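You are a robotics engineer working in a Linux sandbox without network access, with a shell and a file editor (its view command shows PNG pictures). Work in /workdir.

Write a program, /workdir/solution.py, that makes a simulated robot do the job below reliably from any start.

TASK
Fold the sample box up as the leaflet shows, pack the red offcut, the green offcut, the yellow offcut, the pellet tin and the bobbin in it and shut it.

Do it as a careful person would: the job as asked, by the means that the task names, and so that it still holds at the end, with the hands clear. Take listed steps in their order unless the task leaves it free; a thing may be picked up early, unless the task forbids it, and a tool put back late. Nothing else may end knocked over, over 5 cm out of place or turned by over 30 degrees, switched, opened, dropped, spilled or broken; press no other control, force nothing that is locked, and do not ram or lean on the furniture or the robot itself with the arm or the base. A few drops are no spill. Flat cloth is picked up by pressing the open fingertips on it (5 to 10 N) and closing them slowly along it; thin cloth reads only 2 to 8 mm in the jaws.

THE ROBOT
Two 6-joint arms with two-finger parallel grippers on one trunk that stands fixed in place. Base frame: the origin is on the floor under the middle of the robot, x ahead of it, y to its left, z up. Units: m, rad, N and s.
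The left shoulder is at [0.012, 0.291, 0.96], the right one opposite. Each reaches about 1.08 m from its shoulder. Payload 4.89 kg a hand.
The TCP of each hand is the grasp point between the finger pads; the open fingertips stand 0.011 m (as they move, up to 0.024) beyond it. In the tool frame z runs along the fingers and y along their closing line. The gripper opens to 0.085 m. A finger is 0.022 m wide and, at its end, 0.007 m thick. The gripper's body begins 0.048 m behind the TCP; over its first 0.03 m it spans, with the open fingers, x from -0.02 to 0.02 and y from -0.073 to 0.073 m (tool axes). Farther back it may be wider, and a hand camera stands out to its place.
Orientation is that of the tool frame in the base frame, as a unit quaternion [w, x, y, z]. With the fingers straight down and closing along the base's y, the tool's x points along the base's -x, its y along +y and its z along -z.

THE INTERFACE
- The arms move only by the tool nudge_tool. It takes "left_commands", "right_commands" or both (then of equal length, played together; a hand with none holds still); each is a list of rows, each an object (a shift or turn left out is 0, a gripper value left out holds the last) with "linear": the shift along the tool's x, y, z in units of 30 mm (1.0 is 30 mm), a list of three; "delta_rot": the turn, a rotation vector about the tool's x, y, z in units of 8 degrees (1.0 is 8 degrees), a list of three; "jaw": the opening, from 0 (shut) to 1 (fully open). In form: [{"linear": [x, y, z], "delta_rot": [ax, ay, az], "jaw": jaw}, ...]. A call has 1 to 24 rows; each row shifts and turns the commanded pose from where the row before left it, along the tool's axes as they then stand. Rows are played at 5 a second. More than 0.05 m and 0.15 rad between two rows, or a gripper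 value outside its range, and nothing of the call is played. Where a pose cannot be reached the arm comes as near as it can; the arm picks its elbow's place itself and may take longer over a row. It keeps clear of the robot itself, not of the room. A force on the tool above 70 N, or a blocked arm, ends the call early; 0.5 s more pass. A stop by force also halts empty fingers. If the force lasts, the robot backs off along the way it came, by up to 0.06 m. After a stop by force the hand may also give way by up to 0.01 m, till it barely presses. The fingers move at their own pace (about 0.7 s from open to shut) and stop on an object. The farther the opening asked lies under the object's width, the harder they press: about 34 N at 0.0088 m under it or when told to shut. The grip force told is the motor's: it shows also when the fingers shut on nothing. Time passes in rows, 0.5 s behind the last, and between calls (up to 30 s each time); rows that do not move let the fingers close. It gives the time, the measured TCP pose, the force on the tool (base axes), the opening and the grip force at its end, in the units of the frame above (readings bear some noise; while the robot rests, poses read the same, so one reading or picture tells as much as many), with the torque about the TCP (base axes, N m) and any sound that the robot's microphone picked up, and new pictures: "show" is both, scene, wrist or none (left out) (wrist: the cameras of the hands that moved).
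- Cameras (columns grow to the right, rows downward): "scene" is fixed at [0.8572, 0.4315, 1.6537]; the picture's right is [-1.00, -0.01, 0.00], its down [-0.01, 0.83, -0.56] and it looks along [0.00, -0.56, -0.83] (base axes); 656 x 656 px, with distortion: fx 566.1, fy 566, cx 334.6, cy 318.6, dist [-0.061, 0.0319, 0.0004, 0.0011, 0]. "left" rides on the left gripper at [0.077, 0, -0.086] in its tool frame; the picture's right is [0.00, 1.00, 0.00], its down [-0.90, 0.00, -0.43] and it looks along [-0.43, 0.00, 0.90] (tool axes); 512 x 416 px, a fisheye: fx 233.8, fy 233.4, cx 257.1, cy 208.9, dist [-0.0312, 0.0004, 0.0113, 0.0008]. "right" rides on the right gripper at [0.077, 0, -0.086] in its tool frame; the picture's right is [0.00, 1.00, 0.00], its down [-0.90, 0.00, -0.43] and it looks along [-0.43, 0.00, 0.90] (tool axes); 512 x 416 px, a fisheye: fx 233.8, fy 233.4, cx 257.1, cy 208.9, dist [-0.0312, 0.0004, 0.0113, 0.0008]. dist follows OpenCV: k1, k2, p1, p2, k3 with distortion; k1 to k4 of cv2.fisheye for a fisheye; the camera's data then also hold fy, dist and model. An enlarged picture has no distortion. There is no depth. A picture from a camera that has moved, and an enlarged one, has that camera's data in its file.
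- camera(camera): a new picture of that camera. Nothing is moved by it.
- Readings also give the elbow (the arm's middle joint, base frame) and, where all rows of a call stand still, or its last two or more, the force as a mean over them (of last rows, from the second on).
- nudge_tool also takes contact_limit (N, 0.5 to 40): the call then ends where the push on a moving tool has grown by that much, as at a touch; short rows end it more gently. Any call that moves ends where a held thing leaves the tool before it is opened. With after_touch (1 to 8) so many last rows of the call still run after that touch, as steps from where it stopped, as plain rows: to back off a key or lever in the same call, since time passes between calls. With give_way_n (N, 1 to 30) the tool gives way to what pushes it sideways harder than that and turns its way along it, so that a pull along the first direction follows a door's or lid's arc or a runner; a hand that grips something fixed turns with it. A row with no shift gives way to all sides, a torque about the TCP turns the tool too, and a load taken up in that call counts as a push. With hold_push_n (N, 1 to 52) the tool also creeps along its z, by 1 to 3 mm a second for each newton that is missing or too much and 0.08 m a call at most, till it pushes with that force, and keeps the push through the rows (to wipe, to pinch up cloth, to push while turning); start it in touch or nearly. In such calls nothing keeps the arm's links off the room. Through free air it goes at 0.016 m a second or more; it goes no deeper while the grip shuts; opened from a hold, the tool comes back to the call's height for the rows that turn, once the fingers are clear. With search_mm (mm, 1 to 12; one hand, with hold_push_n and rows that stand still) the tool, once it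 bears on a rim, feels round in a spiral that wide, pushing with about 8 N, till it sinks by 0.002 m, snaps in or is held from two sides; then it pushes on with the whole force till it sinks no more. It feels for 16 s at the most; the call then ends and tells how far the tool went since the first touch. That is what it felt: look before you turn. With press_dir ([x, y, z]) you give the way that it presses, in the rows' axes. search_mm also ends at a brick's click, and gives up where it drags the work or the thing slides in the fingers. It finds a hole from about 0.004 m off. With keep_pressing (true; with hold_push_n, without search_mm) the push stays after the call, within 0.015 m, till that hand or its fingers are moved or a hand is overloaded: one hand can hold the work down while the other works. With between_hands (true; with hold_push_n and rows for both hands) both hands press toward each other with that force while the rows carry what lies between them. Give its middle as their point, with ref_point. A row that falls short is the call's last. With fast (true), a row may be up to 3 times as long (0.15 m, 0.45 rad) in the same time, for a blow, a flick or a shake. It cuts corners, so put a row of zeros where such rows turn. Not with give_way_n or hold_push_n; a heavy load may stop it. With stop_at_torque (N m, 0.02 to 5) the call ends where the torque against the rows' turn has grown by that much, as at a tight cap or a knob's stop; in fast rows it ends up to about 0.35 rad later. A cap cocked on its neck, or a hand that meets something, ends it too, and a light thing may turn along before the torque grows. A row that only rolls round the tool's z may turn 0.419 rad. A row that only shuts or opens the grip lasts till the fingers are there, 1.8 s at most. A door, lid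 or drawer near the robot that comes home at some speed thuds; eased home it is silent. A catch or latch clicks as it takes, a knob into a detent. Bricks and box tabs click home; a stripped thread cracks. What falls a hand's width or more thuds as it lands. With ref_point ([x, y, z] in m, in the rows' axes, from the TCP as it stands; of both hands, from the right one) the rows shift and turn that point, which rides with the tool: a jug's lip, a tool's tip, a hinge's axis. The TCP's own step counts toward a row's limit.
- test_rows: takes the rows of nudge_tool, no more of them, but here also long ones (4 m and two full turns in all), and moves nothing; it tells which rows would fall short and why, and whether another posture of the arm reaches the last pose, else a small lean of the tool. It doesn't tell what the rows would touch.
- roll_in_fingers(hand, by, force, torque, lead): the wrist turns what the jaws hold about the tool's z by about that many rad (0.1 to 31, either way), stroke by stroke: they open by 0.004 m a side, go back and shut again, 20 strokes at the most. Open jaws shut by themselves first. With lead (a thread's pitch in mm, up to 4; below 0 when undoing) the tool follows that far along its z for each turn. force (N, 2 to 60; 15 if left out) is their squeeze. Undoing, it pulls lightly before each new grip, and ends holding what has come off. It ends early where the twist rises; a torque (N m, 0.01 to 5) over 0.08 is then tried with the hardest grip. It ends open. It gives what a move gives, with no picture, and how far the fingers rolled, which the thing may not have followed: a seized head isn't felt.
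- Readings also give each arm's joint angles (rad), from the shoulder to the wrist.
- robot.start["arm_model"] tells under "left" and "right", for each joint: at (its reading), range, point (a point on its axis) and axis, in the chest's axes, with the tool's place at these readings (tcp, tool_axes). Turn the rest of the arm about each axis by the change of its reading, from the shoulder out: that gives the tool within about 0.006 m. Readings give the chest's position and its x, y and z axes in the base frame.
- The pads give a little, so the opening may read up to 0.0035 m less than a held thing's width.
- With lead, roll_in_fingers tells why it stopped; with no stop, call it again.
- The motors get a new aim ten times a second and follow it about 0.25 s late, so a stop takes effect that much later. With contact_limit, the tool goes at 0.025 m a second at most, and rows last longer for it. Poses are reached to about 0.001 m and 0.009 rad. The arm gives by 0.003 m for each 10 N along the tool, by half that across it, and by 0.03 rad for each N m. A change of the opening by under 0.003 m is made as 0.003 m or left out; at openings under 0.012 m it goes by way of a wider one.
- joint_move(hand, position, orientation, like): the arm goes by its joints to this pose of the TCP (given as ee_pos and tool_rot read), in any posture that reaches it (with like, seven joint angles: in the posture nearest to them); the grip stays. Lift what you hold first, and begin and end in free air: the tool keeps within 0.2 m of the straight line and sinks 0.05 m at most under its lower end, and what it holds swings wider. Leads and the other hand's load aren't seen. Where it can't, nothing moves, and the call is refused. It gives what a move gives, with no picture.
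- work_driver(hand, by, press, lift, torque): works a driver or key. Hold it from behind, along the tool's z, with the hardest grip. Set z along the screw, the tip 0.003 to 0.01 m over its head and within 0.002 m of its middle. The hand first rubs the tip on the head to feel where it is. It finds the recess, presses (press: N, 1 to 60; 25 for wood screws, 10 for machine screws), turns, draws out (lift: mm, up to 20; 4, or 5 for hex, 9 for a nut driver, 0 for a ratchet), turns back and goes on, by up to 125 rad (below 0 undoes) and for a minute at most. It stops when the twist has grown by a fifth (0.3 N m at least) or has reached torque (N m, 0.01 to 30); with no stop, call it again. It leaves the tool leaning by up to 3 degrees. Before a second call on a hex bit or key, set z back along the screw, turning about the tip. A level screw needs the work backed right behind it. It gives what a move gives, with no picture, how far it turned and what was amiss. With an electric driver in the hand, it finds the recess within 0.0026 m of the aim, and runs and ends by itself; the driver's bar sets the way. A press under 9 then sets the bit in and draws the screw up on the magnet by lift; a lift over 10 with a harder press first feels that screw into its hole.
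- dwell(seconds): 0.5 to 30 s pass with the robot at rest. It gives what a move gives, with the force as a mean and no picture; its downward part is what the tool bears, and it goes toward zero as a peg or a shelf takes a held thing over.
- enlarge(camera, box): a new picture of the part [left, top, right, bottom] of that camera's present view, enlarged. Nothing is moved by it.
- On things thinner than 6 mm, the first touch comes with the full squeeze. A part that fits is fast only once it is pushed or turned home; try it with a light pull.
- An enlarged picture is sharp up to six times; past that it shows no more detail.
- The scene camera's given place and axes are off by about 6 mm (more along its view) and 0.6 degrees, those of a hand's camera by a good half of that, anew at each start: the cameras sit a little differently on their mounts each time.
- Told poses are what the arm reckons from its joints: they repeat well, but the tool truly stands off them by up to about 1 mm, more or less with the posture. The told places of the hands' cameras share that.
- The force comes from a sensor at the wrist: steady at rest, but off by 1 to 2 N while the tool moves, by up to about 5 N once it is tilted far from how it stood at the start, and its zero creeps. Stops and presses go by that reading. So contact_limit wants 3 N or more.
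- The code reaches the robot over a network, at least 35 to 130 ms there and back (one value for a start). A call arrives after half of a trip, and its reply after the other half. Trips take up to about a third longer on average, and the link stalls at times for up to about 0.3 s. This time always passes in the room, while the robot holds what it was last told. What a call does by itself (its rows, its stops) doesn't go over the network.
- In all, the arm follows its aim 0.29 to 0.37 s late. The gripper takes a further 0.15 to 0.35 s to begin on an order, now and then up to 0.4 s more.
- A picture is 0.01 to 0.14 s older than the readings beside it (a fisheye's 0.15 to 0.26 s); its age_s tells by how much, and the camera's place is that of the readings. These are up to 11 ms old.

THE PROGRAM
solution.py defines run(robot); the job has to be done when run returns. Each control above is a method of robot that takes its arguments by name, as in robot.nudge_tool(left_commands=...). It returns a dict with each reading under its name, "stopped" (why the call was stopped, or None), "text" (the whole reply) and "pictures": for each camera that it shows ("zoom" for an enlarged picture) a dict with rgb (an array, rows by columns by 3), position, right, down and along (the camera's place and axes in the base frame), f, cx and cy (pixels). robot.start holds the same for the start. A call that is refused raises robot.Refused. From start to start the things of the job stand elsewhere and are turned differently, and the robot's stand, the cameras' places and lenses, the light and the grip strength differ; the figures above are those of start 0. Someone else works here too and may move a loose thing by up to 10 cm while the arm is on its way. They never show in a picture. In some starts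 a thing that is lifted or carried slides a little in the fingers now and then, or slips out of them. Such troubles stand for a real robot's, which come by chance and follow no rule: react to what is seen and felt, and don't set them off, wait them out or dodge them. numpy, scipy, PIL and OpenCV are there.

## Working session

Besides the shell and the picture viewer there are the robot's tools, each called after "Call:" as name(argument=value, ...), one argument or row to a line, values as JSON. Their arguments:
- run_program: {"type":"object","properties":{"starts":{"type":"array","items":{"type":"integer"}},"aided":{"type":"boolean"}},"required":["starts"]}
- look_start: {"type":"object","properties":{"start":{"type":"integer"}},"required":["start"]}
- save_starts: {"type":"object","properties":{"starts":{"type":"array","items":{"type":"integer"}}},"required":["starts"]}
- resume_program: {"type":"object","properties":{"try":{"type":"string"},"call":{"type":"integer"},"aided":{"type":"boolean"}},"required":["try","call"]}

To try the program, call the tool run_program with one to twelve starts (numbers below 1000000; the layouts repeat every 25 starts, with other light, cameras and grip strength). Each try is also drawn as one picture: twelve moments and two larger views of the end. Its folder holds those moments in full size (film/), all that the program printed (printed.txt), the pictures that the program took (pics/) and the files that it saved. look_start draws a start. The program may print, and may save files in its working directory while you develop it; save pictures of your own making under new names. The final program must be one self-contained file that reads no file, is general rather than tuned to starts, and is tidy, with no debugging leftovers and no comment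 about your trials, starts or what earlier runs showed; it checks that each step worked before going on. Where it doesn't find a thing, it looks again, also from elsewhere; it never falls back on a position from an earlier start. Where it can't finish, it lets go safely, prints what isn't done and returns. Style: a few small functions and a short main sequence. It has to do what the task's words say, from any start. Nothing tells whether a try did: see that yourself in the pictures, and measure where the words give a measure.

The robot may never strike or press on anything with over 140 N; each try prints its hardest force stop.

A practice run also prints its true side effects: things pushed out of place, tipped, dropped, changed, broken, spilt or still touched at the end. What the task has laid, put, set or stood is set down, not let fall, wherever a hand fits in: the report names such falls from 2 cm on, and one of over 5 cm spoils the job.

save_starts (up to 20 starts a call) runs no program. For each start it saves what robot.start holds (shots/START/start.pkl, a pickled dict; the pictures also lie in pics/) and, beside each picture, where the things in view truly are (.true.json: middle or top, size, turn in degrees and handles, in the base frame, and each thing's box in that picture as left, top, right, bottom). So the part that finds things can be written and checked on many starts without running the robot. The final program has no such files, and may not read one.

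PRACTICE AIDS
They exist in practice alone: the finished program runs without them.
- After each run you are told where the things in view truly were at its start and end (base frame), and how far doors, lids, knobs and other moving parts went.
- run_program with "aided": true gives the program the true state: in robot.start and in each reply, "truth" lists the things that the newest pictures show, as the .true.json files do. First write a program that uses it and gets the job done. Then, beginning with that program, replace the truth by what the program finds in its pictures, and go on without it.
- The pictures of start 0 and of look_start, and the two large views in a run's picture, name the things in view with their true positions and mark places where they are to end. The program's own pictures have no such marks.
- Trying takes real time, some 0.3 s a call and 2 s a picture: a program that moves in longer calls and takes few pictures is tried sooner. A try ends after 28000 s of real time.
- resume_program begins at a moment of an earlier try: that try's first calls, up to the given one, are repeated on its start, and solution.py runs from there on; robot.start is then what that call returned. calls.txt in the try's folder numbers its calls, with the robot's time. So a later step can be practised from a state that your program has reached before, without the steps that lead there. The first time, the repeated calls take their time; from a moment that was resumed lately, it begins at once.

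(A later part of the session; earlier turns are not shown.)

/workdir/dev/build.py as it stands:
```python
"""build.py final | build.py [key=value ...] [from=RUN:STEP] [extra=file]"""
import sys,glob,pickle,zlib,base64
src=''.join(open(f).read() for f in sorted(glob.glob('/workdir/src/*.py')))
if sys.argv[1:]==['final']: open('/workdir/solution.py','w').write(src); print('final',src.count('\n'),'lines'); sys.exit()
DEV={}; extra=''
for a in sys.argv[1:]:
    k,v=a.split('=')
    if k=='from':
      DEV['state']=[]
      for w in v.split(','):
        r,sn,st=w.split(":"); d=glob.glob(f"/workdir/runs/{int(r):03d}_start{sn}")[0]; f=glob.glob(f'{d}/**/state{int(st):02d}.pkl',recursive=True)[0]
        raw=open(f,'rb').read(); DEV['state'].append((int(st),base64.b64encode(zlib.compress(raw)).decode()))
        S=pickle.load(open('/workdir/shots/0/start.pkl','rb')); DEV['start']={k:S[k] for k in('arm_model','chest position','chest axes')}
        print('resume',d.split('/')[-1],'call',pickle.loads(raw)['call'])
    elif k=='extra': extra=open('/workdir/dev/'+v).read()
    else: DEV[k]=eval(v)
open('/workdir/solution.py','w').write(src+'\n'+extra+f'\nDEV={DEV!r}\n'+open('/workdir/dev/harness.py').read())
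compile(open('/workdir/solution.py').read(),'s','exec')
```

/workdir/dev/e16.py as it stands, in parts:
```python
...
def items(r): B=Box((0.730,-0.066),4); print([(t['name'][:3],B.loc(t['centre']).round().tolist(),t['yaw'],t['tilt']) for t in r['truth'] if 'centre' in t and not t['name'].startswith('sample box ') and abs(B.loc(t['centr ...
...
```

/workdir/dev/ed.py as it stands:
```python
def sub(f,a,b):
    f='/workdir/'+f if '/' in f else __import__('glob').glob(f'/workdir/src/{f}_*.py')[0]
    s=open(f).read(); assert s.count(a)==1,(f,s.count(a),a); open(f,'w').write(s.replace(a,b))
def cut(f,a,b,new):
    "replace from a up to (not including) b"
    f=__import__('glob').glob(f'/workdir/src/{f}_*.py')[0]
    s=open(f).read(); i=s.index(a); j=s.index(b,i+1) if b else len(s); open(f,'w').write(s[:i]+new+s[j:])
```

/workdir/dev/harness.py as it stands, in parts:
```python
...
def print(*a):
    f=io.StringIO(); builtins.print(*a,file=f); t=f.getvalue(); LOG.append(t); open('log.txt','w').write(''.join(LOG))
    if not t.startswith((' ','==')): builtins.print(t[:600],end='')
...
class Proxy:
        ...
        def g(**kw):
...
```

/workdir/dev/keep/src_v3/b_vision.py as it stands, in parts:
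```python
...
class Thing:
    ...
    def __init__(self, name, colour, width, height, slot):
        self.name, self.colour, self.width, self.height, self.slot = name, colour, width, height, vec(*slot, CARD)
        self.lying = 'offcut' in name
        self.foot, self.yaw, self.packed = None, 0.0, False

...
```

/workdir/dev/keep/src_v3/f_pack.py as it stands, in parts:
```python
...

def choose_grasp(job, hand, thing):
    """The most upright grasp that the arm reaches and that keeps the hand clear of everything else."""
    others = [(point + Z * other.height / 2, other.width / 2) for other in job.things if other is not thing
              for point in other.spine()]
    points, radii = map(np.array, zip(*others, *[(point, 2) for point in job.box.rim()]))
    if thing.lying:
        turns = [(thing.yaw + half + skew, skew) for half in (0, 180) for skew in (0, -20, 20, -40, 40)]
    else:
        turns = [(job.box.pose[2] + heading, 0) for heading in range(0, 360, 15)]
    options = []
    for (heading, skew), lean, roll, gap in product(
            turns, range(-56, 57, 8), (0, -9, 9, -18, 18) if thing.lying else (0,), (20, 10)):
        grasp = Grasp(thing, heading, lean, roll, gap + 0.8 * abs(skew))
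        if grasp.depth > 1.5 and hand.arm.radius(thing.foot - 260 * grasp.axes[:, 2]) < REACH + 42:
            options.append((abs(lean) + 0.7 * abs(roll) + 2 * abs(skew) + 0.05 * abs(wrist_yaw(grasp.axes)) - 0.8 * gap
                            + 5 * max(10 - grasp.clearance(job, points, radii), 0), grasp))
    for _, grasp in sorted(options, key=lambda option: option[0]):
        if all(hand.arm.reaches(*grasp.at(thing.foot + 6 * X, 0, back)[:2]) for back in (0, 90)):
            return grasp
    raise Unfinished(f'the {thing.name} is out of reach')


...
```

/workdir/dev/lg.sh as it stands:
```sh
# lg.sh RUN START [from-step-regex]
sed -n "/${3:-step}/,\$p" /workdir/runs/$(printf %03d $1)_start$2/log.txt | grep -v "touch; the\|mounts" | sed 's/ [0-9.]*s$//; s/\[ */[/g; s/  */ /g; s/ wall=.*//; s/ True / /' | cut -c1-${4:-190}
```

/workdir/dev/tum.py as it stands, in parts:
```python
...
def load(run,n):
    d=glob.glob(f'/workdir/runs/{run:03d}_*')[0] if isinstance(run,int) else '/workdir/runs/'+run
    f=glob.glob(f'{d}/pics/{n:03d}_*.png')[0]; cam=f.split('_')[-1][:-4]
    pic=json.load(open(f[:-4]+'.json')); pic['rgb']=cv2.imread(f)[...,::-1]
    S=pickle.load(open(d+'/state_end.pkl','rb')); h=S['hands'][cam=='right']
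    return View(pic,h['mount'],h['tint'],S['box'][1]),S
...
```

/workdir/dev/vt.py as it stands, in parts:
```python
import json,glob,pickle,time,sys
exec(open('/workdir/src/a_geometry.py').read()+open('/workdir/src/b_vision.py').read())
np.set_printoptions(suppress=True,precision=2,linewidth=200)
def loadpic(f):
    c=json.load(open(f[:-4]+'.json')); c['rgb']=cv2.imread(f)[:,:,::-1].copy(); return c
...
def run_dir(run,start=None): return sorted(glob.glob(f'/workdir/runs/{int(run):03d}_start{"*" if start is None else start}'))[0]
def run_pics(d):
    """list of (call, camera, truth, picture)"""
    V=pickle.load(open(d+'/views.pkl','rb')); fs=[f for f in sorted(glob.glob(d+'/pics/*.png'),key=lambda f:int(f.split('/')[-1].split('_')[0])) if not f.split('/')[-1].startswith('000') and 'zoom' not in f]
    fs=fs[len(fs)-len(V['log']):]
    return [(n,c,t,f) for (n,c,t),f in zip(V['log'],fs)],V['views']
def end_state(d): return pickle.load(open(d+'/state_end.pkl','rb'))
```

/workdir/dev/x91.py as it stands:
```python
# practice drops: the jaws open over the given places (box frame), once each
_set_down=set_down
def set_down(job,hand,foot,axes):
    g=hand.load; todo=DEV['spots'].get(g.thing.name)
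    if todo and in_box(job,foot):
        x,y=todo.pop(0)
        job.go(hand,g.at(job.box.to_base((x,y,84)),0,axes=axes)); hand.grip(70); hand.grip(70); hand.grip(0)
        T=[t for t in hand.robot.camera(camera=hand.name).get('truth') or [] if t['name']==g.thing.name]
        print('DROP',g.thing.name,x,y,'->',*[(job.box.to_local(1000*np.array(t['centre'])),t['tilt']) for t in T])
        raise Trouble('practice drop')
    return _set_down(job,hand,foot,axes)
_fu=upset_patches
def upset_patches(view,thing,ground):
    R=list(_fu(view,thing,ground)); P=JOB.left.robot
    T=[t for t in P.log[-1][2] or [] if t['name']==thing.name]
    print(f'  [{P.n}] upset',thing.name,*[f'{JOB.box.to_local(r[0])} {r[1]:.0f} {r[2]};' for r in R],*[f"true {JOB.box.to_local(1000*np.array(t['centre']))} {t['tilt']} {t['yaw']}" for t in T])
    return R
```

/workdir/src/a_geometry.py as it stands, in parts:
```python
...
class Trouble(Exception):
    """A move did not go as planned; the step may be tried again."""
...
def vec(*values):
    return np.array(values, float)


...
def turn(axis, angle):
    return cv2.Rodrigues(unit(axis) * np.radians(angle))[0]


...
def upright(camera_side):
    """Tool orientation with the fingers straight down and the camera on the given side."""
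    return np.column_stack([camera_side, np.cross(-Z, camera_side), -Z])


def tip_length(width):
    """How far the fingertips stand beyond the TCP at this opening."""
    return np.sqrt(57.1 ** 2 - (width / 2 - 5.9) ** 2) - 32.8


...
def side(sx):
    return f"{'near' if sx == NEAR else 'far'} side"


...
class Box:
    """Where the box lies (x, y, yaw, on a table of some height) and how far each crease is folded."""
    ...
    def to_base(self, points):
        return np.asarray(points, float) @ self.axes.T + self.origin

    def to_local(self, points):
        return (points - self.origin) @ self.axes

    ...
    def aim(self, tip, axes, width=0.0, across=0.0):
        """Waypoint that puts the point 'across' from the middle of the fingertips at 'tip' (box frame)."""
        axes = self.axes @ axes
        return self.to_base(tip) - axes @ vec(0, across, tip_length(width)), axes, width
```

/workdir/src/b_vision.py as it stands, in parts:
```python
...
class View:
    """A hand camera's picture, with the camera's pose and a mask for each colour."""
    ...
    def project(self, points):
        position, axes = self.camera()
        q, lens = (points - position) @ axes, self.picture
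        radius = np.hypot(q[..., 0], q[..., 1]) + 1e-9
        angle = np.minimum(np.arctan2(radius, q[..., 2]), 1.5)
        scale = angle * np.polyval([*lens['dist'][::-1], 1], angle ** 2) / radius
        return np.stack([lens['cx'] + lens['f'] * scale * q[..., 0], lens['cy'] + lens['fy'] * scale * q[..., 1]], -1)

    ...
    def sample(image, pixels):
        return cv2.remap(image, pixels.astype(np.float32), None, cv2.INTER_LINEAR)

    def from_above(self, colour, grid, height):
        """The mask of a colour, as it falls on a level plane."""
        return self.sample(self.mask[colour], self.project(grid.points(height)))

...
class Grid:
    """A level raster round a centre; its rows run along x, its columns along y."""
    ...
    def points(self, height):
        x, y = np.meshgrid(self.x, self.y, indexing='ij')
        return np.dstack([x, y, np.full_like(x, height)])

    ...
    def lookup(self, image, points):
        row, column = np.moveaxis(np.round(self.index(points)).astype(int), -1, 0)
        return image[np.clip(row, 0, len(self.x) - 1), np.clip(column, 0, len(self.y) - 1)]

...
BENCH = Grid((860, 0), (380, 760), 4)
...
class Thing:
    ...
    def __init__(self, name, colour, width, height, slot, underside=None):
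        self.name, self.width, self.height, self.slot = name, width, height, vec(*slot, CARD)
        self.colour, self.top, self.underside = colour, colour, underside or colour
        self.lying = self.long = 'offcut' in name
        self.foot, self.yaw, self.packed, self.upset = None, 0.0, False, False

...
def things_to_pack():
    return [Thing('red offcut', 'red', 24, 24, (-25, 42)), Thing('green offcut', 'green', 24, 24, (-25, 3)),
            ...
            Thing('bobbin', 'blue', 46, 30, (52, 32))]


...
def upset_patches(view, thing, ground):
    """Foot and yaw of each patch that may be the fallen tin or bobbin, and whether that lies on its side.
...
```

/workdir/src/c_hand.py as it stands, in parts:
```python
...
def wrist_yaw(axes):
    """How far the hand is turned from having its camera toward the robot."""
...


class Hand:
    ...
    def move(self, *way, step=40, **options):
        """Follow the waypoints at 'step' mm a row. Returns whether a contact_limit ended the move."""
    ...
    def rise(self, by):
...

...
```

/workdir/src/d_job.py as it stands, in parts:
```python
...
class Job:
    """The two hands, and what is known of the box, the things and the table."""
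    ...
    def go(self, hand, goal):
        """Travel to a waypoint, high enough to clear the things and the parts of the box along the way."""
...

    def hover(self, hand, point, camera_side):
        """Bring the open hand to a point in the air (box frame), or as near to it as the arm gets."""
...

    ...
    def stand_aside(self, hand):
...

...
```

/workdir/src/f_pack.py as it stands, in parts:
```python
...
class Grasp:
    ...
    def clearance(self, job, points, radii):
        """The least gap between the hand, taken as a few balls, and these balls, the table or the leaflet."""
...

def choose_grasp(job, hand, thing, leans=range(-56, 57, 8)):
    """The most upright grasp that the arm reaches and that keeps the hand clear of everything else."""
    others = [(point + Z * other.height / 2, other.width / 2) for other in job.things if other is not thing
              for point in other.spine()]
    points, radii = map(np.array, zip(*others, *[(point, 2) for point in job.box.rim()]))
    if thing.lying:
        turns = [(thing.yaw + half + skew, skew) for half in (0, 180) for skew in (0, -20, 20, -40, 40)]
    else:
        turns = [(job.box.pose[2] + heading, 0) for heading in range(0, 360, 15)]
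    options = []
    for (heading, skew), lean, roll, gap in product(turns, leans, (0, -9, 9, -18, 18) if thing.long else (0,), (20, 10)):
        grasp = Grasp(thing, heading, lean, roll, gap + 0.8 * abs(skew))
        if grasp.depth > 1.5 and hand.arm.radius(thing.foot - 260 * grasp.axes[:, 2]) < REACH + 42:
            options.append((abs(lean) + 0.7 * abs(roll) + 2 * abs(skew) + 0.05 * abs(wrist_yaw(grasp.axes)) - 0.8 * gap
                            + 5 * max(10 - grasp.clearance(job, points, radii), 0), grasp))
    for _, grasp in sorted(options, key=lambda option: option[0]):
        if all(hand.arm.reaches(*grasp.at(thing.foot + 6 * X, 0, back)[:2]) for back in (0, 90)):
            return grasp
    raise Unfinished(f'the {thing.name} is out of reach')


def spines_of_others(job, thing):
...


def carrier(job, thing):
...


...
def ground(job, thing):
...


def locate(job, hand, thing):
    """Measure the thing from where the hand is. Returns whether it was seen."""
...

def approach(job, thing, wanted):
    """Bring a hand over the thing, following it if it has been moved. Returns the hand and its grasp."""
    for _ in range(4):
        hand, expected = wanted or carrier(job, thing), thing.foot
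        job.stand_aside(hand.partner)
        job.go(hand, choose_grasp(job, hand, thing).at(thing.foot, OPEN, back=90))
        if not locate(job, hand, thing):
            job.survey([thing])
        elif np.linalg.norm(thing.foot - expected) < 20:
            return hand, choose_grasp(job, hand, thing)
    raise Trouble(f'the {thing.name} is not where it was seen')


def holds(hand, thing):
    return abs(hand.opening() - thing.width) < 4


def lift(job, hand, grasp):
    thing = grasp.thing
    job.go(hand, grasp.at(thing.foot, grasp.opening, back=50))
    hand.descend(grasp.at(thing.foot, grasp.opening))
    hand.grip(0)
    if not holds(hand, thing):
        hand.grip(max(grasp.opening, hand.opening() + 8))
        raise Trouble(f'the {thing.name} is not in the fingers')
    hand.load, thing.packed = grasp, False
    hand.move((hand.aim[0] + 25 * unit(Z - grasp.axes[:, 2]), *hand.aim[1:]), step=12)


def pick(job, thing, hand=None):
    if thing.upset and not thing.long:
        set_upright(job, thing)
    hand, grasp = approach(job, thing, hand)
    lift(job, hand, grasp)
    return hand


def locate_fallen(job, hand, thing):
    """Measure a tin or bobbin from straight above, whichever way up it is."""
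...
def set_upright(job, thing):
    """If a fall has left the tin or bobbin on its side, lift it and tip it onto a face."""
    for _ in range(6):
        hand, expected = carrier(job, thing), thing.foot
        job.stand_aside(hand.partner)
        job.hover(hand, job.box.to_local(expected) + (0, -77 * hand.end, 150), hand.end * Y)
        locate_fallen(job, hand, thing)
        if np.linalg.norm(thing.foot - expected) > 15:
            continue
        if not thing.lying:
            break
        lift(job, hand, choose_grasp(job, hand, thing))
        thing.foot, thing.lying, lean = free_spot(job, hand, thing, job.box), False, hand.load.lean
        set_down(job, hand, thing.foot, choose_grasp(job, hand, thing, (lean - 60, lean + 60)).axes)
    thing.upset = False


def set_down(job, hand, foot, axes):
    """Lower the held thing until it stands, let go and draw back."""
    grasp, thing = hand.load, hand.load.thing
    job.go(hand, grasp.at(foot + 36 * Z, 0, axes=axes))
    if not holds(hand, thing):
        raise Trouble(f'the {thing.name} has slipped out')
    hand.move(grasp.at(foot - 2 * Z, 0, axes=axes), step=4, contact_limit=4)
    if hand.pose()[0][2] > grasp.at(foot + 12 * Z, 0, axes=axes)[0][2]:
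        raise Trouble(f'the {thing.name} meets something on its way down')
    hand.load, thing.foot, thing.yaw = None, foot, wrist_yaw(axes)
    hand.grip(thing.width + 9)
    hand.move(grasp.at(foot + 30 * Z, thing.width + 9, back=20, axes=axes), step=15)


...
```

Call:
resume_program(
  try="084_start17",
  call=326,
  aided=true,
)

```text
start 17: the program ran to its end; ended at 1090 s after 194 calls; force stops 0; side effects: none; picture: runs/091_start17/film.png
truly, at the start (base frame, m): sample box middle [0.762, 0.223, 0.741], turned 33.0 degrees; red offcut middle [0.944, -0.149, 0.752], turned -35.0 degrees; sample box inside top [0.761, 0.224, 0.743], turned 33.0 degrees; green offcut middle [0.697, -0.012, 0.752], turned -47.0 degrees; yellow offcut middle [0.916, -0.028, 0.752], turned -12.0 degrees; pellet tin middle [0.818, -0.034, 0.755], turned 91.0 degrees; bobbin middle [0.848, 0.663, 0.755], turned -40.0 degrees; sample box lid middle [0.649, 0.397, 0.741], turned to -0.0 degrees (shut 90.0, open 0.0); sample box right lid wing middle [0.736, 0.457, 0.741], turned to 0.0 degrees (shut 90.0, open 0.0); sample box back wall middle [0.704, 0.312, 0.741], turned to -0.0 degrees (shut 90.0, open 0.0); sample box lid flap middle [0.597, 0.477, 0.741], turned to 0.0 degrees (shut 90.0, open 0.0); sample box right back ear middle [0.802, 0.375, 0.741], turned to 0.0 degrees (shut 90.0, open 0.0); sample box left lid wing middle [0.559, 0.342, 0.741], turned to 0.0 degrees (shut 90.0, open 0.0); sample box left back ear middle [0.607, 0.248, 0.741], turned to 0.0 degrees (shut 90.0, open 0.0); sample box right side middle [0.859, 0.286, 0.741], turned to 0.0 degrees (shut 90.0, open 0.0); sample box left side middle [0.665, 0.159, 0.741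], turned to 0.0 degrees (shut 90.0, open 0.0)
truly, at the end (base frame, m): sample box middle [0.708, 0.107, 0.741], turned 2.0 degrees; red offcut middle [0.682, 0.147, 0.755], turned 2.0 degrees; sample box inside top [0.708, 0.108, 0.743], turned 2.0 degrees; green offcut middle [0.684, 0.111, 0.755], turned 1.0 degrees; yellow offcut middle [0.685, 0.067, 0.755], turned 1.0 degrees; pellet tin middle [0.761, 0.074, 0.758], turned -164.0 degrees; bobbin middle [0.761, 0.14, 0.758], turned -140.0 degrees; sample box lid flap middle [0.699, 0.353, 0.878], turned to 57.6 degrees (shut 90.0, open 0.0); sample box wall top middle [0.711, 0.028, 0.79], turned to 94.1 degrees (shut 90.0, open 0.0); sample box inner wall middle [0.711, 0.032, 0.766], turned to 85.0 degrees (shut 90.0, open 0.0); sample box front wall middle [0.711, 0.025, 0.766], turned to 89.4 degrees (shut 90.0, open 0.0); sample box left side middle [0.617, 0.103, 0.766], turned to 89.8 degrees (shut 90.0, open 0.0); sample box right side middle [0.8, 0.11, 0.766], turned to 89.8 degrees (shut 90.0, open 0.0); sample box left back ear middle [0.641, 0.18, 0.766], turned to 95.9 degrees (shut 90.0, open 0.0); sample box left front ear middle [0.649, 0.026, 0.766], turned to 89.6 degrees (shut 90.0, open 0.0); sample box right back ear middle [0.77, 0.184, 0.766], turned to 95.3 degrees (shut 90.0, open 0.0)
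truly, parts that move: sample box lid turns from 90 (shut) to 0 (open) degrees: -0 at the start, -0.6 to -0 on the way, -0.5 at the end; sample box right lid wing turns from 90 (shut) to 0 (open) degrees: 0 at the start, 0 to 99.1 on the way, 99.1 at the end; sample box back wall turns from 90 (shut) to 0 (open) degrees: -0 at the start, -0 to 35.5 on the way, 35.5 at the end; sample box lid flap turns from 90 (shut) to 0 (open) degrees: 0 at the start, 0 to 57.6 on the way, 57.6 at the end; sample box right back ear turns from 90 (shut) to 0 (open) degrees: 0 at the start, 0 to 96.1 on the way, 95.3 at the end; sample box left lid wing turns from 90 (shut) to 0 (open) degrees: 0 at the start, 0 to 99.1 on the way, 99 at the end; sample box left back ear turns from 90 (shut) to 0 (open) degrees: 0 at the start, 0 to 96 on the way, 95.9 at the end; sample box right side turns from 90 (shut) to 0 (open) degrees: 0 at the start, 0 to 89.8 on the way, 89.8 at the end
DROP pellet tin 45 -85 -> (array([ 45.6, -97. ,  21.8]), 90)
packing the pellet tin: practice drop
DROP pellet tin 45 -96 -> (array([  44.5, -175.5,   14.8]), 180)
packing the pellet tin: practice drop
DROP pellet tin 0 -102 -> (array([  15.4, -121.4,   21.8]), 90)
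packing the pellet tin: practice drop
packing the pellet tin: the right hand met something on its way down
packing the bobbin: right hand stopped in row 3 (right hand): the held thing left the tool; the commanded pose is now the measured one
DROP bobbin -20 -102 -> (array([ -19.1, -234.4,   14.8]), 180)
packing the bobbin: practice drop
DROP bobbin -20 -90 -> (array([ -18. , -242.5,   14.8]), 180)
packing the bobbin: practice drop
DROP bobbin 45 -96 -> (array([ 50.8, -93.4,  22.8]), 90)
packing the bobbin: practice drop
end step 23 t=1090 wall=435
```

```bash
cd /workdir && sh dev/lg.sh 91 17 "45 -85" 150 | grep -v "offcut\|look r\|practice\|0.00 None"
```

```text
DROP pellet tin 45 -85 -> (array([45.6, -97. , 21.8]), 90)
 [343] upset pellet tin [44.2 -98.9 0. ] 90 True; [-23.6 35.2 0. ] 90 True; true [45.2 -97.5 21.8] 90 0.0
 grasp right head 90 lean 8 roll 0 open 64 depth 4.0
 grasp right head 286 lean -52 roll 0 open 64 depth 4.0
 pellet tin 0.88 [863.4 -112. 740.2] 0 err [0.4 -0. ] 
 grasp right head 1 lean 0 roll 0 open 64 depth 4.0
 pellet tin 0.90 [863.1 -111.6 740.2] 0 err [0.1 0.4] 
 grasp right head 1 lean 0 roll 0 open 64 depth 4.0
DROP pellet tin 45 -96 -> (array([44.5, -175.5, 14.8]), 180)
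 [371] upset pellet tin [44.3 -176. 0. ] 180 False; [-23.1 35.4 0. ] 90 True; true [43.7 -175.8 14.8] 180 55.0
 [373] upset pellet tin [44.5 -175.7 0. ] 135 False; [-22.6 -42.6 0. ] 90 True; [-22.9 15.9 0. ] 180 False; true [43.7 -175.8 14.8] 180 55.0
 grasp right head 1 lean 0 roll 0 open 64 depth 4.0
 pellet tin 1.00 [753.5 -73.8 740.2] 0 err [-0.5 0.2] 
 grasp right head 1 lean 0 roll 0 open 64 depth 4.0
 [381] >> heard: thud
DROP pellet tin 0 -102 -> (array([15.4, -121.4, 21.8]), 90)
 [389] upset pellet tin [15.1 -122.3 0. ] 180 True; [-24. 35.2 0. ] 90 True; true [15.4 -121.7 21.8] 90 1.0
 pellet tin 0.45 [717.5 133.3 740.2] 0 err [-7.5 153.3] 
 [391] upset pellet tin [13.7 -121.3 0. ] 180 True; [-23.5 33.7 0. ] 90 True; [-25.4 1.2 0. ] 90 True; true [15.4 -121.7 21.8] 90 1.0
 grasp right head 360 lean 0 roll 0 open 54 depth 4.0
packing the pellet tin: the right hand met something on its way down
 pellet tin 0.48 [717.3 133.4 740.2] 0 err [-7.7 153.4] 
 [398] upset pellet tin [13.7 -121.3 0. ] 90 True; [-23.6 17.7 0. ] 180 True; true [15.4 -121.6 21.8] 90 1.0
 grasp right head 90 lean 0 roll 0 open 64 depth 4.0
 grasp right head 271 lean -60 roll 0 open 64 depth 4.0
 [410] upset pellet tin [-15.4 -260.3 0. ] 45 False; [-24.7 -11.1 0. ] 90 True; true [-16.4 -259.2 14.8] 180 -165.0
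 grasp right head 1 lean 0 roll 0 open 64 depth 4.0
 pellet tin 1.00 [694.8 -158.4 740.2] 0 err [-0.2 -0.4] 
 grasp right head 1 lean 0 roll 0 open 64 depth 4.0
 pellet tin 1.00 [760.8 71.2 743.2] 0 err [-0.2 0.2] 
== step 21 packing the bobbin call 422 t=909
 pellet tin 1.00 [760.8 71.2 743.2] 0 err [-0.2 0.2] 
 grasp right head 1 lean 0 roll 0 open 66 depth 4.0
 bobbin 0.93 [772.2 -151.2 740.2] 0 err [-1.8 0.8] 
 grasp right head 1 lean 0 roll 0 open 66 depth 4.0
 [428] stop: stopped in row 3 (right hand): the held thing left the tool; the commanded pose is now the
packing the bobbin: right hand stopped in row 3 (right hand): the held thing left the tool; the commanded pose is now the measured one
 pellet tin 0.99 [761.4 70.9 743.2] 0 err [0.4 -0.1] 
 bobbin 0.95 [770.4 -151. 740.2] 0 err [0.4 -1. ] 
 grasp right head 1 lean 0 roll 0 open 66 depth 4.0
 bobbin 0.92 [767.7 -149.7 740.2] 0 err [-2.3 0.3] 
 grasp right head 1 lean 0 roll 0 open 66 depth 4.0
DROP bobbin -20 -102 -> (array([-19.1, -234.4, 14.8]), 180)
 pellet tin 0.98 [762. 71.2 743.2] 0 err [1. 0.2] 
 [451] upset bobbin [8.9 34.4 0. ] 90 True; [-59.1 33.6 0. ] 90 True; true [-18.9 -234.5 14.8] 180 44.0
 grasp right head 271 lean -8 roll 0 open 66 depth 4.0
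 bobbin 0.96 [692.9 -132.8 740.2] 0 err [0.9 0.2] 
 grasp right head 1 lean 0 roll 0 open 66 depth 4.0
 bobbin 0.97 [691.2 -132.1 740.2] 0 err [-0.8 0.9] 
 grasp right head 1 lean 0 roll 0 open 66 depth 4.0
DROP bobbin -20 -90 -> (array([-18. , -242.5, 14.8]), 180)
 pellet tin 1.00 [761.6 71.1 743.2] 0 err [0.6 0.1] 
 [470] upset bobbin [9.8 35.8 0. ] 90 True; [-58.7 34.6 0. ] 90 True; true [-18. -242.5 14.8] 180 51.0
 grasp right head 271 lean -24 roll 0 open 66 depth 4.0
 bobbin 0.89 [693.3 -140.8 740.2] 0 err [0.3 0.2] 
 bobbin 0.96 [689.8 -143.9 740.2] 0 err [-3.2 -2.9] 
 grasp right head 1 lean 0 roll 0 open 66 depth 4.0
 bobbin 0.96 [691.3 -140.8 740.2] 0 err [-1.7 0.2] 
 grasp right head 1 lean 0 roll 0 open 66 depth 4.0
DROP bobbin 45 -96 -> (array([50.8, -93.4, 22.8]), 90)
 pellet tin 0.97 [761.9 74.1 743.2] 0 err [0.9 0.1] 
 bobbin 0.14 [761.9 4.9 740.2] 0 err [1.9 -4.1] 
 [494] upset bobbin [49.1 -99.9 0. ] 90 True; [10.9 32.4 0. ] 90 True; [-56.7 30.6 0. ] 90 True; true [48.7 -98.8 22.8] 90 4.0
 grasp right head 90 lean 8 roll 0 open 56 depth 4.0
 grasp right head 287 lean -52 roll 0 open 66 depth 4.0
 bobbin 1.00 [864.3 -119.1 740.2] 0 err [0.3 -0.1] 
 bobbin 1.00 [864.1 -119.1 740.2] 0 err [0.1 -0.1] 
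 grasp right head 2 lean 0 roll 0 open 66 depth 4.0
 bobbin 0.96 [861.9 -118.5 740.2] 0 err [-2.1 0.5] 
 grasp right head 2 lean 0 roll 0 open 66 depth 4.0
 pellet tin 0.99 [761.5 73.8 743.2] 0 err [0.5 -0.2] 
 bobbin 1.00 [761. 139.9 743.2] 0 err [0. -0.1] 
end step 23 t=1090
```

```bash
cd /workdir && cat > dev/tum4.py <<'E'
import os
exec(open('/workdir/dev/vt.py').read())
np.set_printoptions(suppress=True,precision=0)
for a in sys.argv[1:]:
    r,s=a.split(':'); d=run_dir(r,s); pics,views=run_pics(d); S=end_state(d); print(a)
    for n,cam,T,f in pics:
        h=S['hands'][cam=='right']; view=None
        for th in things_to_pack()[3:]:
            t=[x for x in T or [] if x['name']==th.name and x['tilt']==90]
            if not t: continue
            t=t[0]; c=1000*np.array(t['centre']); pic=loadpic(f); off=c-1000*np.array(pic['position'])
            ang=np.degrees(np.arctan2(np.hypot(*off[:2]),-off[2]))
            if ang>21: continue
            view=view or View(pic,h['mount'],h['tint'],740); g=c[2]-22; th.foot=vec(c[0],c[1],g)
            for foot,yaw,ly in upset_patches(view,th,g):
                if np.linalg.norm(foot-th.foot)>15: continue
                sh=view.sample(view.picture['rgb'][...,1].astype(np.float32),view.project(Grid(foot[:2],(10,10),1).points(g+40)))
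                gx,gy=np.gradient(sh); z=((gx+1j*gy)**2).sum(); y2=np.degrees(np.angle(z))/2+90
                print(f"  {n} {th.name[:6]} ang {ang:.0f} h {-off[2]:.0f} rect {(yaw-t['yaw'])%180-90:.0f} {ly} streak {(y2-t['yaw'])%180-90:.0f} coh {abs(z)/(gx**2+gy**2).sum():.2f}")
E
python3 dev/tum4.py 87:17 88:17 89:17 90:17 91:17
```

```text
87:17
  348 pellet ang 19 h 226 rect -1 True streak -1 coh 0.91
  354 pellet ang 19 h 275 rect -1 False streak -0 coh 0.98
  365 bobbin ang 19 h 223 rect 0 True streak 53 coh 0.18
  371 bobbin ang 20 h 273 rect 0 True streak -86 coh 0.89
88:17
  379 pellet ang 6 h 202 rect -1 True streak 0 coh 0.93
  381 pellet ang 5 h 371 rect -1 True streak -1 coh 0.91
  383 pellet ang 1 h 205 rect -1 True streak -1 coh 0.94
  385 pellet ang 6 h 374 rect -1 True streak -1 coh 0.96
89:17
  361 pellet ang 1 h 225 rect 88 True streak -0 coh 0.95
90:17
  379 pellet ang 8 h 221 rect 2 True streak 0 coh 0.87
  381 pellet ang 1 h 224 rect -32 True streak 0 coh 0.89
  391 pellet ang 4 h 225 rect -86 True streak 0 coh 0.89
  400 pellet ang 4 h 224 rect -0 True streak 1 coh 0.91
91:17
  343 pellet ang 3 h 225 rect 0 True streak 1 coh 0.94
  389 pellet ang 6 h 225 rect 89 True streak -1 coh 0.94
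  391 pellet ang 0 h 224 rect -1 True streak -0 coh 0.96
  398 pellet ang 0 h 224 rect -1 True streak -0 coh 0.96
  494 bobbin ang 2 h 223 rect -4 True streak -85 coh 0.49
```

```bash
cd /workdir && python3 - <<'E'
exec(open('/workdir/dev/ed.py').read())
cut('b',"def upset_patches",None,'''def streak_yaw(view, top):
    """Direction of the streaks of light on a shiny cylinder, which run along its axis."""
    pixels = view.project(Grid(top[:2], (10, 10), 1).points(top[2]))
    along_x, along_y = np.gradient(view.sample(view.picture['rgb'][..., 1].astype(np.float32), pixels))
    return np.degrees(np.angle(((along_x + 1j * along_y) ** 2).sum())) / 2 + 90


def upset_patches(view, thing, ground):
    """Foot and yaw of each patch that may be the fallen tin or bobbin, and whether that lies on its side.

    Only from straight above does one that lies look narrower than one that stands."""
    grid, shiny = Grid(thing.foot[:2], (250, 250), 1), thing.underside == 'grey'
    body = (view.from_above('grey' if shiny else 'spool', grid, ground + thing.height) > 0.5).astype(np.uint8)
    for change, size in ((cv2.MORPH_CLOSE, 5), (cv2.MORPH_OPEN, 27)):
        body = cv2.morphologyEx(body, change, cv2.getStructuringElement(cv2.MORPH_ELLIPSE, (size, size)))
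    for outline in cv2.findContours(body, cv2.RETR_EXTERNAL, cv2.CHAIN_APPROX_NONE)[0]:
        middle, size, angle = cv2.minAreaRect(grid.points(0)[outline[:, 0, 1], outline[:, 0, 0], :2].astype(np.float32))
        if max(size) < 75:
            yaw = streak_yaw(view, vec(*middle, ground + 40)) if shiny else angle + 90 * (size[0] > size[1])
            yield vec(*middle, ground), yaw, min(size) < 37
''')
sub('f','''    for _ in range(6):
        hand, expected = carrier(job, thing), thing.foot
        job.stand_aside(hand.partner)
        job.hover(hand, job.box.to_local(expected) + (0, -77 * hand.end, 150), hand.end * Y)
        locate_fallen(job, hand, thing)
        if np.linalg.norm(thing.foot - expected) > 15:
''','''    for height in [300] + [150] * 6:
        hand, expected = carrier(job, thing), thing.foot
        job.stand_aside(hand.partner)
        job.hover(hand, job.box.to_local(expected) + (0, -77 * hand.end, height), hand.end * Y)
        locate_fallen(job, hand, thing)
        if height > 150 or np.linalg.norm(thing.foot - expected) > 15:
''')
E
python3 dev/build.py extra=x91.py from=84:17:20 last=22 "spots={'pellet tin':[(0,-102),(45,-70),(30,-80)],'bobbin':[(45,-80),(45,-65),(100,0)]}"
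```

```text
resume 084_start17 call 326
```

Call:
resume_program(
  try="084_start17",
  call=326,
  aided=true,
)

```text
start 17: the program ran to its end; ended at 858 s after 68 calls; force stops 0; side effects: none; picture: runs/092_start17/film.png
truly, at the start (base frame, m): sample box middle [0.762, 0.223, 0.741], turned 33.0 degrees; red offcut middle [0.944, -0.149, 0.752], turned -35.0 degrees; sample box inside top [0.761, 0.224, 0.743], turned 33.0 degrees; green offcut middle [0.697, -0.012, 0.752], turned -47.0 degrees; yellow offcut middle [0.916, -0.028, 0.752], turned -12.0 degrees; pellet tin middle [0.818, -0.034, 0.755], turned 91.0 degrees; bobbin middle [0.848, 0.663, 0.755], turned -40.0 degrees; sample box lid middle [0.649, 0.397, 0.741], turned to -0.0 degrees (shut 90.0, open 0.0); sample box right lid wing middle [0.736, 0.457, 0.741], turned to 0.0 degrees (shut 90.0, open 0.0); sample box back wall middle [0.704, 0.312, 0.741], turned to -0.0 degrees (shut 90.0, open 0.0); sample box lid flap middle [0.597, 0.477, 0.741], turned to 0.0 degrees (shut 90.0, open 0.0); sample box right back ear middle [0.802, 0.375, 0.741], turned to 0.0 degrees (shut 90.0, open 0.0); sample box left lid wing middle [0.559, 0.342, 0.741], turned to 0.0 degrees (shut 90.0, open 0.0); sample box left back ear middle [0.607, 0.248, 0.741], turned to 0.0 degrees (shut 90.0, open 0.0); sample box right side middle [0.859, 0.286, 0.741], turned to 0.0 degrees (shut 90.0, open 0.0); sample box left side middle [0.665, 0.159, 0.741], turned to 0.0 degrees (shut 90.0, open 0.0)
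truly, at the end (base frame, m): sample box middle [0.822, -0.31, 0.781], turned 22.0 degrees; red offcut middle [0.761, -0.261, 0.759], turned 28.0 degrees; sample box inside top [0.821, -0.308, 0.782], turned 22.0 degrees; green offcut middle [0.769, -0.28, 0.77], turned 28.0 degrees; yellow offcut middle [0.778, -0.299, 0.782], turned 28.0 degrees; pellet tin middle [0.848, -0.228, 0.77], turned 46.0 degrees; sample box lid flap middle [0.716, -0.047, 0.759], turned to 57.1 degrees (shut 90.0, open 0.0); sample box left lid wing middle [0.669, -0.156, 0.761], turned to 98.8 degrees (shut 90.0, open 0.0); sample box lid middle [0.749, -0.128, 0.742], turned to -0.9 degrees (shut 90.0, open 0.0); sample box right lid wing middle [0.826, -0.094, 0.761], turned to 98.7 degrees (shut 90.0, open 0.0); sample box left back ear middle [0.731, -0.257, 0.763], turned to 83.4 degrees (shut 90.0, open 0.0); sample box left side middle [0.732, -0.333, 0.803], turned to 89.1 degrees (shut 90.0, open 0.0); sample box back wall middle [0.786, -0.221, 0.742], turned to 30.2 degrees (shut 90.0, open 0.0); sample box right back ear middle [0.851, -0.212, 0.763], turned to 87.3 degrees (shut 90.0, open 0.0); sample box wall top middle [0.838, -0.352, 0.863], turned to 89.7 degrees (shut 90.0, open 0.0); sample box right side middle [0.902, -0.265, 0.803], turned to 91.4 degrees (shut 90.0, open 0.0)
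truly, parts that move: sample box lid turns from 90 (shut) to 0 (open) degrees: -0 at the start, -2.6 to -0 on the way, -0.9 at the end; sample box right lid wing turns from 90 (shut) to 0 (open) degrees: 0 at the start, 0 to 99.1 on the way, 98.7 at the end; sample box back wall turns from 90 (shut) to 0 (open) degrees: -0 at the start, -0 to 43.7 on the way, 30.2 at the end; sample box lid flap turns from 90 (shut) to 0 (open) degrees: 0 at the start, 0 to 57.6 on the way, 57.1 at the end; sample box right back ear turns from 90 (shut) to 0 (open) degrees: 0 at the start, 0 to 96.1 on the way, 87.3 at the end; sample box left lid wing turns from 90 (shut) to 0 (open) degrees: 0 at the start, 0 to 99.1 on the way, 98.8 at the end; sample box left back ear turns from 90 (shut) to 0 (open) degrees: 0 at the start, 0 to 96 on the way, 83.4 at the end; sample box right side turns from 90 (shut) to 0 (open) degrees: 0 at the start, 0 to 91.6 on the way, 91.4 at the end
DROP pellet tin 0 -102 -> (array([  -1.6, -263.7,   14.8]), 180)
packing the pellet tin: practice drop
DROP pellet tin 45 -70 -> (array([ 68.9, -51.3,  24.8]), 90)
packing the pellet tin: practice drop
packing the pellet tin: the pellet tin has slipped out
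packing the pellet tin: the pellet tin has slipped out
packing the pellet tin: the right hand cannot reach its goal
packing the pellet tin: the box is not seen well
Stopped, as packing the pellet tin did not succeed. Not done: packing the things, shutting the box.
end step 21 t=858 wall=174
```

```bash
cd /workdir && sh dev/lg.sh 92 17 "45 -70" 150 | grep -v "offcut\|look r\|practice\|0.00 None" | head -8; cat > dev/mock.py <<'E'
import sys,glob,pickle,types
exec(''.join(open(f).read() for f in sorted(glob.glob('/workdir/src/*.py'))))
np.set_printoptions(suppress=True,precision=1,linewidth=200)
def load_job(d,step):
    S=pickle.load(open(f'/workdir/runs/{d}/state{step:02d}.pkl','rb')); st=pickle.load(open('/workdir/shots/0/start.pkl','rb'))
    job=Job(types.SimpleNamespace(start=st,Refused=KeyError))
    for h,dd in zip(job.hands,S['hands']): vars(h.arm).update(dd.pop('arm')); vars(h).update(dd)
    job.box=Box(*S['box'])
    for t,dd in zip(job.things,S['things']): vars(t).update(dd)
    vars(job).update({k:(v.astype(np.float32) if isinstance(v,np.ndarray) and v.size>1000 else v) for k,v in S['rest'].items()})
    return job
E
python3 - <<'E'
exec(open('/workdir/dev/ed.py').read())
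sub('f','''            options.append((abs(lean) + 0.7 * abs(roll) + 2 * abs(skew) + 0.05 * abs(wrist_yaw(grasp.axes)) - 0.8 * gap
                            + 5 * max(10 - grasp.clearance(job, points, radii), 0), grasp))
''','''            grasp.room = grasp.clearance(job, points, radii)
            options.append((abs(lean) + 0.7 * abs(roll) + 2 * abs(skew) + 0.05 * abs(wrist_yaw(grasp.axes)) - 0.8 * gap
                            + 5 * max(10 - grasp.room, 0), grasp))
''')
exec(open('/workdir/dev/mock.py').read())
job=load_job('084_start17',20); t=job.things[3]
for x,y,yaw,ly in [(45,-98,90,1),(68,-52,90,1),(62,-55,90,1),(53,-55,90,1),(45,-55,90,1),(55,0,0,1),(55,0,90,1),(72,0,0,1),(108,0,0,1),(65,-48,0,0),(60,-40,0,0),(52,-31,0,0),(45,-106,0,0),(115,0,0,0),(66,55,0,0)]:
    t.foot=job.box.to_base((x,y,3*(abs(x)<88 and abs(y)<78))); t.yaw=yaw; t.lying=bool(ly); g=choose_grasp(job,job.right,t); print(x,y,yaw,ly,'head %.0f lean %d open %.0f room %.1f'%(g.heading,g.lean,g.opening,g.room))
E
```

```text
DROP pellet tin 45 -70 -> (array([68.9, -51.3, 24.8]), 90)
 [361] upset pellet tin [71.7 -51. 3. ] 89 True; [-19.5 37.4 3. ] 4 True; true [68.3 -51.7 24.8] 90 0.0
 [363] upset pellet tin [70.2 -51.4 3. ] 90 True; true [68.3 -51.7 24.8] 90 0.0
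 grasp right head 270 lean 0 roll 0 open 64 depth 4.0
 grasp right head 286 lean -60 roll 0 open 64 depth 4.0
packing the pellet tin: the pellet tin has slipped out
 [377] upset pellet tin [266.8 213.9 3. ] 28 True; [68.4 -57. 3. ] 86 True; [-25. -33.1 3. ] 177 False; true [65.3 -56.3 24.8] 90 -2.0
 [379] upset pellet tin [66.4 -57. 3. ] 87 True; [-23.1 -33.7 3. ] 178 True; [-37.4 111.1 3. ] 122 True; [-183.2 178.2 3. ] 168 True; [-181.8 137.2 3.
45 -98 90 1 head 90 lean 8 open 64 room 8.3
68 -52 90 1 head 90 lean 0 open 64 room -3.0
62 -55 90 1 head 90 lean 0 open 64 room -1.1
53 -55 90 1 head 270 lean 0 open 54 room -4.2
45 -55 90 1 head 270 lean 0 open 64 room -4.0
55 0 0 1 head 0 lean 0 open 64 room 13.8
55 0 90 1 head 90 lean 0 open 64 room -8.9
72 0 0 1 head 0 lean 8 open 64 room 9.9
108 0 0 1 head 0 lean 8 open 54 room 4.3
65 -48 0 0 head 285 lean 0 open 64 room -0.9
60 -40 0 0 head 315 lean 32 open 54 room 6.9
52 -31 0 0 head 45 lean 0 open 54 room 3.6
45 -106 0 0 head 270 lean 0 open 64 room 12.3
115 0 0 0 head 0 lean 8 open 64 room 9.1
66 55 0 0 head 0 lean 8 open 64 room -0.1
```

```bash
cd /workdir && cp -r src dev/keep/src_v4_lift && python3 - <<'E'
exec(open('/workdir/dev/ed.py').read())
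sub('f','''            grasp.room = grasp.clearance(job, points, radii)
''','')
sub('f',"max(10 - grasp.room, 0)","max(10 - grasp.clearance(job, points, radii), 0)")
sub('f','''def choose_grasp(job, hand, thing, leans=range(-56, 57, 8)):''','''def choose_grasp(job, hand, thing):''')
sub('f','''product(turns, leans, (0, -9, 9, -18, 18) if thing.long else (0,), (20, 10)):''','''product(
            turns, range(-56, 57, 8), (0, -9, 9, -18, 18) if thing.long else (0,), (20, 10)):''')
sub('f','''def lift(job, hand, grasp):
    thing = grasp.thing
    job.go(hand''','''def pick(job, thing, hand=None):
    if thing.upset and not thing.long:
        set_upright(job, thing)
    hand, grasp = approach(job, thing, hand)
    job.go(hand''')
cut('f','''

def pick(job, thing, hand=None):
    if thing.upset and not thing.long:
        set_upright(job, thing)
    hand, grasp = approach(job, thing, hand)
    lift(''',"def set_down",'''    return hand


''')
sub('f','''def holds(hand, thing):''','''def lies_toppled(job, hand, thing):
    """Measure a fallen tin or bobbin from straight above, whichever way up it is. Returns whether it is on its side."""
    thing.colour = thing.top
    if locate(job, hand, thing):
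        return False
    others = spines_of_others(job, thing)
    patches = [(foot, *posture) for foot, *posture in upset_patches(hand.view(job.box.table), thing, ground(job, thing))
               if foot[0] > job.edge and BENCH.lookup(job.leaflet, foot) > 0 and np.linalg.norm(others - foot, axis=1).min() > 20]
    if not patches:
        return False
    thing.foot, thing.yaw, toppled = min(patches, key=lambda patch: np.linalg.norm(patch[0] - thing.foot))
    thing.colour = thing.underside
    return toppled


def tip_over(job, hand, thing):
    """Press the shut fingers on the rim of a toppled thing and draw it over, toward the end that has more room."""
    obstacles = np.vstack([job.box.rim(), spines_of_others(job, thing)])
    ahead = max((sign * turn(Z, thing.yaw) @ X for sign in (-1, 1)),
                key=lambda way: np.linalg.norm((obstacles - thing.foot - 37 * way)[:, :2], axis=1).min())
    axes = upright(np.cross(Z, ahead) * np.sign(ahead[1] or 1))
    rim = thing.foot + 12 * ahead + Z * (thing.width + tip_length(0))
    job.go(hand, (rim + 15 * Z, axes, 0))
    if not hand.move((rim - 8 * Z, axes, 0), step=2, contact_limit=4):
        raise Trouble(f'the {thing.name} is not felt')
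    arm = thing.width * Z - 8 * ahead
    pivot = hand.aim[0] - arm
    hand.move(*[(pivot + turn(np.cross(Z, ahead), angle) @ arm * 0.98, axes, 0) for angle in range(0, 51, 4)])
    hand.rise(50)
    thing.foot = thing.foot + 37 * ahead


def set_upright(job, thing):
    """See how a tin or bobbin has fallen, first from high up, and bring it to stand on either face."""
    for height in [300] + [150] * 6:
        hand, expected = carrier(job, thing), thing.foot
        job.stand_aside(hand.partner)
        job.hover(hand, job.box.to_local(expected) + (0, -77 * hand.end, height), hand.end * Y)
        toppled = lies_toppled(job, hand, thing)
        if height == 150 and np.linalg.norm(thing.foot - expected) < 15:
            if not toppled:
                break
            tip_over(job, hand, thing)
    thing.upset = False


def holds(hand, thing):''')
sub('b',"self.lying = self.long = 'offcut' in name","self.lying = 'offcut' in name")
import re
for f in ('src/b_vision.py','src/f_pack.py'):
    s=open('/workdir/'+f).read(); open('/workdir/'+f,'w').write(re.sub(r'\.long\b','.lying',s))
E
sed -n '/^def pick/,/^def set_down/p' src/f_pack.py; python3 dev/build.py extra=x91.py from=84:17:20 last=22 "spots={'pellet tin':[(45,-85),(45,-70),(45,-75)],'bobbin':[(-20,-102),(45,-96),(100,0)]}"
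```

```text
def pick(job, thing, hand=None):
    if thing.upset and not thing.lying:
        set_upright(job, thing)
    hand, grasp = approach(job, thing, hand)
    job.go(hand, grasp.at(thing.foot, grasp.opening, back=50))
    hand.descend(grasp.at(thing.foot, grasp.opening))
    hand.grip(0)
    if not holds(hand, thing):
        hand.grip(max(grasp.opening, hand.opening() + 8))
        raise Trouble(f'the {thing.name} is not in the fingers')
    hand.load, thing.packed = grasp, False
    hand.move((hand.aim[0] + 25 * unit(Z - grasp.axes[:, 2]), *hand.aim[1:]), step=12)
    return hand


def set_down(job, hand, foot, axes):
resume 084_start17 call 326
```

Call:
resume_program(
  try="084_start17",
  call=326,
  aided=true,
)

```text
start 17: the program ran to its end; ended at 1136 s after 206 calls; force stops 0; side effects: none; picture: runs/093_start17/film.png
truly, at the start (base frame, m): sample box middle [0.762, 0.223, 0.741], turned 33.0 degrees; red offcut middle [0.944, -0.149, 0.752], turned -35.0 degrees; sample box inside top [0.761, 0.224, 0.743], turned 33.0 degrees; green offcut middle [0.697, -0.012, 0.752], turned -47.0 degrees; yellow offcut middle [0.916, -0.028, 0.752], turned -12.0 degrees; pellet tin middle [0.818, -0.034, 0.755], turned 91.0 degrees; bobbin middle [0.848, 0.663, 0.755], turned -40.0 degrees; sample box lid middle [0.649, 0.397, 0.741], turned to -0.0 degrees (shut 90.0, open 0.0); sample box right lid wing middle [0.736, 0.457, 0.741], turned to 0.0 degrees (shut 90.0, open 0.0); sample box back wall middle [0.704, 0.312, 0.741], turned to -0.0 degrees (shut 90.0, open 0.0); sample box lid flap middle [0.597, 0.477, 0.741], turned to 0.0 degrees (shut 90.0, open 0.0); sample box right back ear middle [0.802, 0.375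, 0.741], turned to 0.0 degrees (shut 90.0, open 0.0); sample box left lid wing middle [0.559, 0.342, 0.741], turned to 0.0 degrees (shut 90.0, open 0.0); sample box left back ear middle [0.607, 0.248, 0.741], turned to 0.0 degrees (shut 90.0, open 0.0); sample box right side middle [0.859, 0.286, 0.741], turned to 0.0 degrees (shut 90.0, open 0.0); sample box left side middle [0.665, 0.159, 0.741], turned to 0.0 degrees (shut 90.0, open 0.0)
truly, at the end (base frame, m): sample box middle [0.708, 0.097, 0.741], turned 2.0 degrees; sample box inside top [0.708, 0.098, 0.743], turned 2.0 degrees; sample box lid middle [0.708, 0.103, 0.787], turned to 94.3 degrees (shut 90.0, open 0.0); sample box wall top middle [0.71, 0.018, 0.79], turned to 94.1 degrees (shut 90.0, open 0.0); sample box right side middle [0.799, 0.099, 0.766], turned to 90.0 degrees (shut 90.0, open 0.0); sample box back wall middle [0.706, 0.179, 0.766], turned to 88.1 degrees (shut 90.0, open 0.0); sample box inner wall middle [0.71, 0.022, 0.766], turned to 85.1 degrees (shut 90.0, open 0.0); sample box front wall middle [0.71, 0.015, 0.766], turned to 89.4 degrees (shut 90.0, open 0.0); sample box left lid wing middle [0.624, 0.099, 0.769], turned to 99.0 degrees (shut 90.0, open 0.0); sample box left side middle [0.616, 0.094, 0.766], turned to 89.8 degrees (shut 90.0, open 0.0); leaflet middle [1.156, 0.202, 0.873], turned -89.0 degrees
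truly, parts that move: sample box lid turns from 90 (shut) to 0 (open) degrees: -0 at the start, -0.6 to 94.3 on the way, 94.3 at the end; sample box right lid wing turns from 90 (shut) to 0 (open) degrees: 0 at the start, 0 to 99.1 on the way, 99 at the end; sample box back wall turns from 90 (shut) to 0 (open) degrees: -0 at the start, -0 to 90.7 on the way, 88.1 at the end; sample box lid flap turns from 90 (shut) to 0 (open) degrees: 0 at the start, 0 to 103.2 on the way, 85.4 at the end; sample box right back ear turns from 90 (shut) to 0 (open) degrees: 0 at the start, 0 to 96.1 on the way, 94.1 at the end; sample box left lid wing turns from 90 (shut) to 0 (open) degrees: 0 at the start, 0 to 99.1 on the way, 99 at the end; sample box left back ear turns from 90 (shut) to 0 (open) degrees: 0 at the start, 0 to 96 on the way, 93.8 at the end; sample box right side turns from 90 (shut) to 0 (open) degrees: 0 at the start, 0 to 90.1 on the way, 90 at the end
DROP pellet tin 45 -85 -> (array([ 45.6, -99. ,  21.8]), 90)
packing the pellet tin: practice drop
DROP pellet tin 45 -70 -> (array([ 67.5, -53.7,  23.8]), 90)
packing the pellet tin: practice drop
DROP pellet tin 45 -75 -> (array([ 64.2, -45.2,  23.8]), 90)
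packing the pellet tin: practice drop
DROP bobbin -20 -102 -> (array([ -19.7, -228.7,   14.8]), 180)
packing the bobbin: practice drop
DROP bobbin 45 -96 -> (array([  47.4, -187.6,   14.8]), 0)
packing the bobbin: practice drop
DROP bobbin 100 0 -> (array([159.9,   0.8,  14.8]), 180)
packing the bobbin: practice drop
The box is folded, packed and shut.
end step 23 t=1136 wall=547
```

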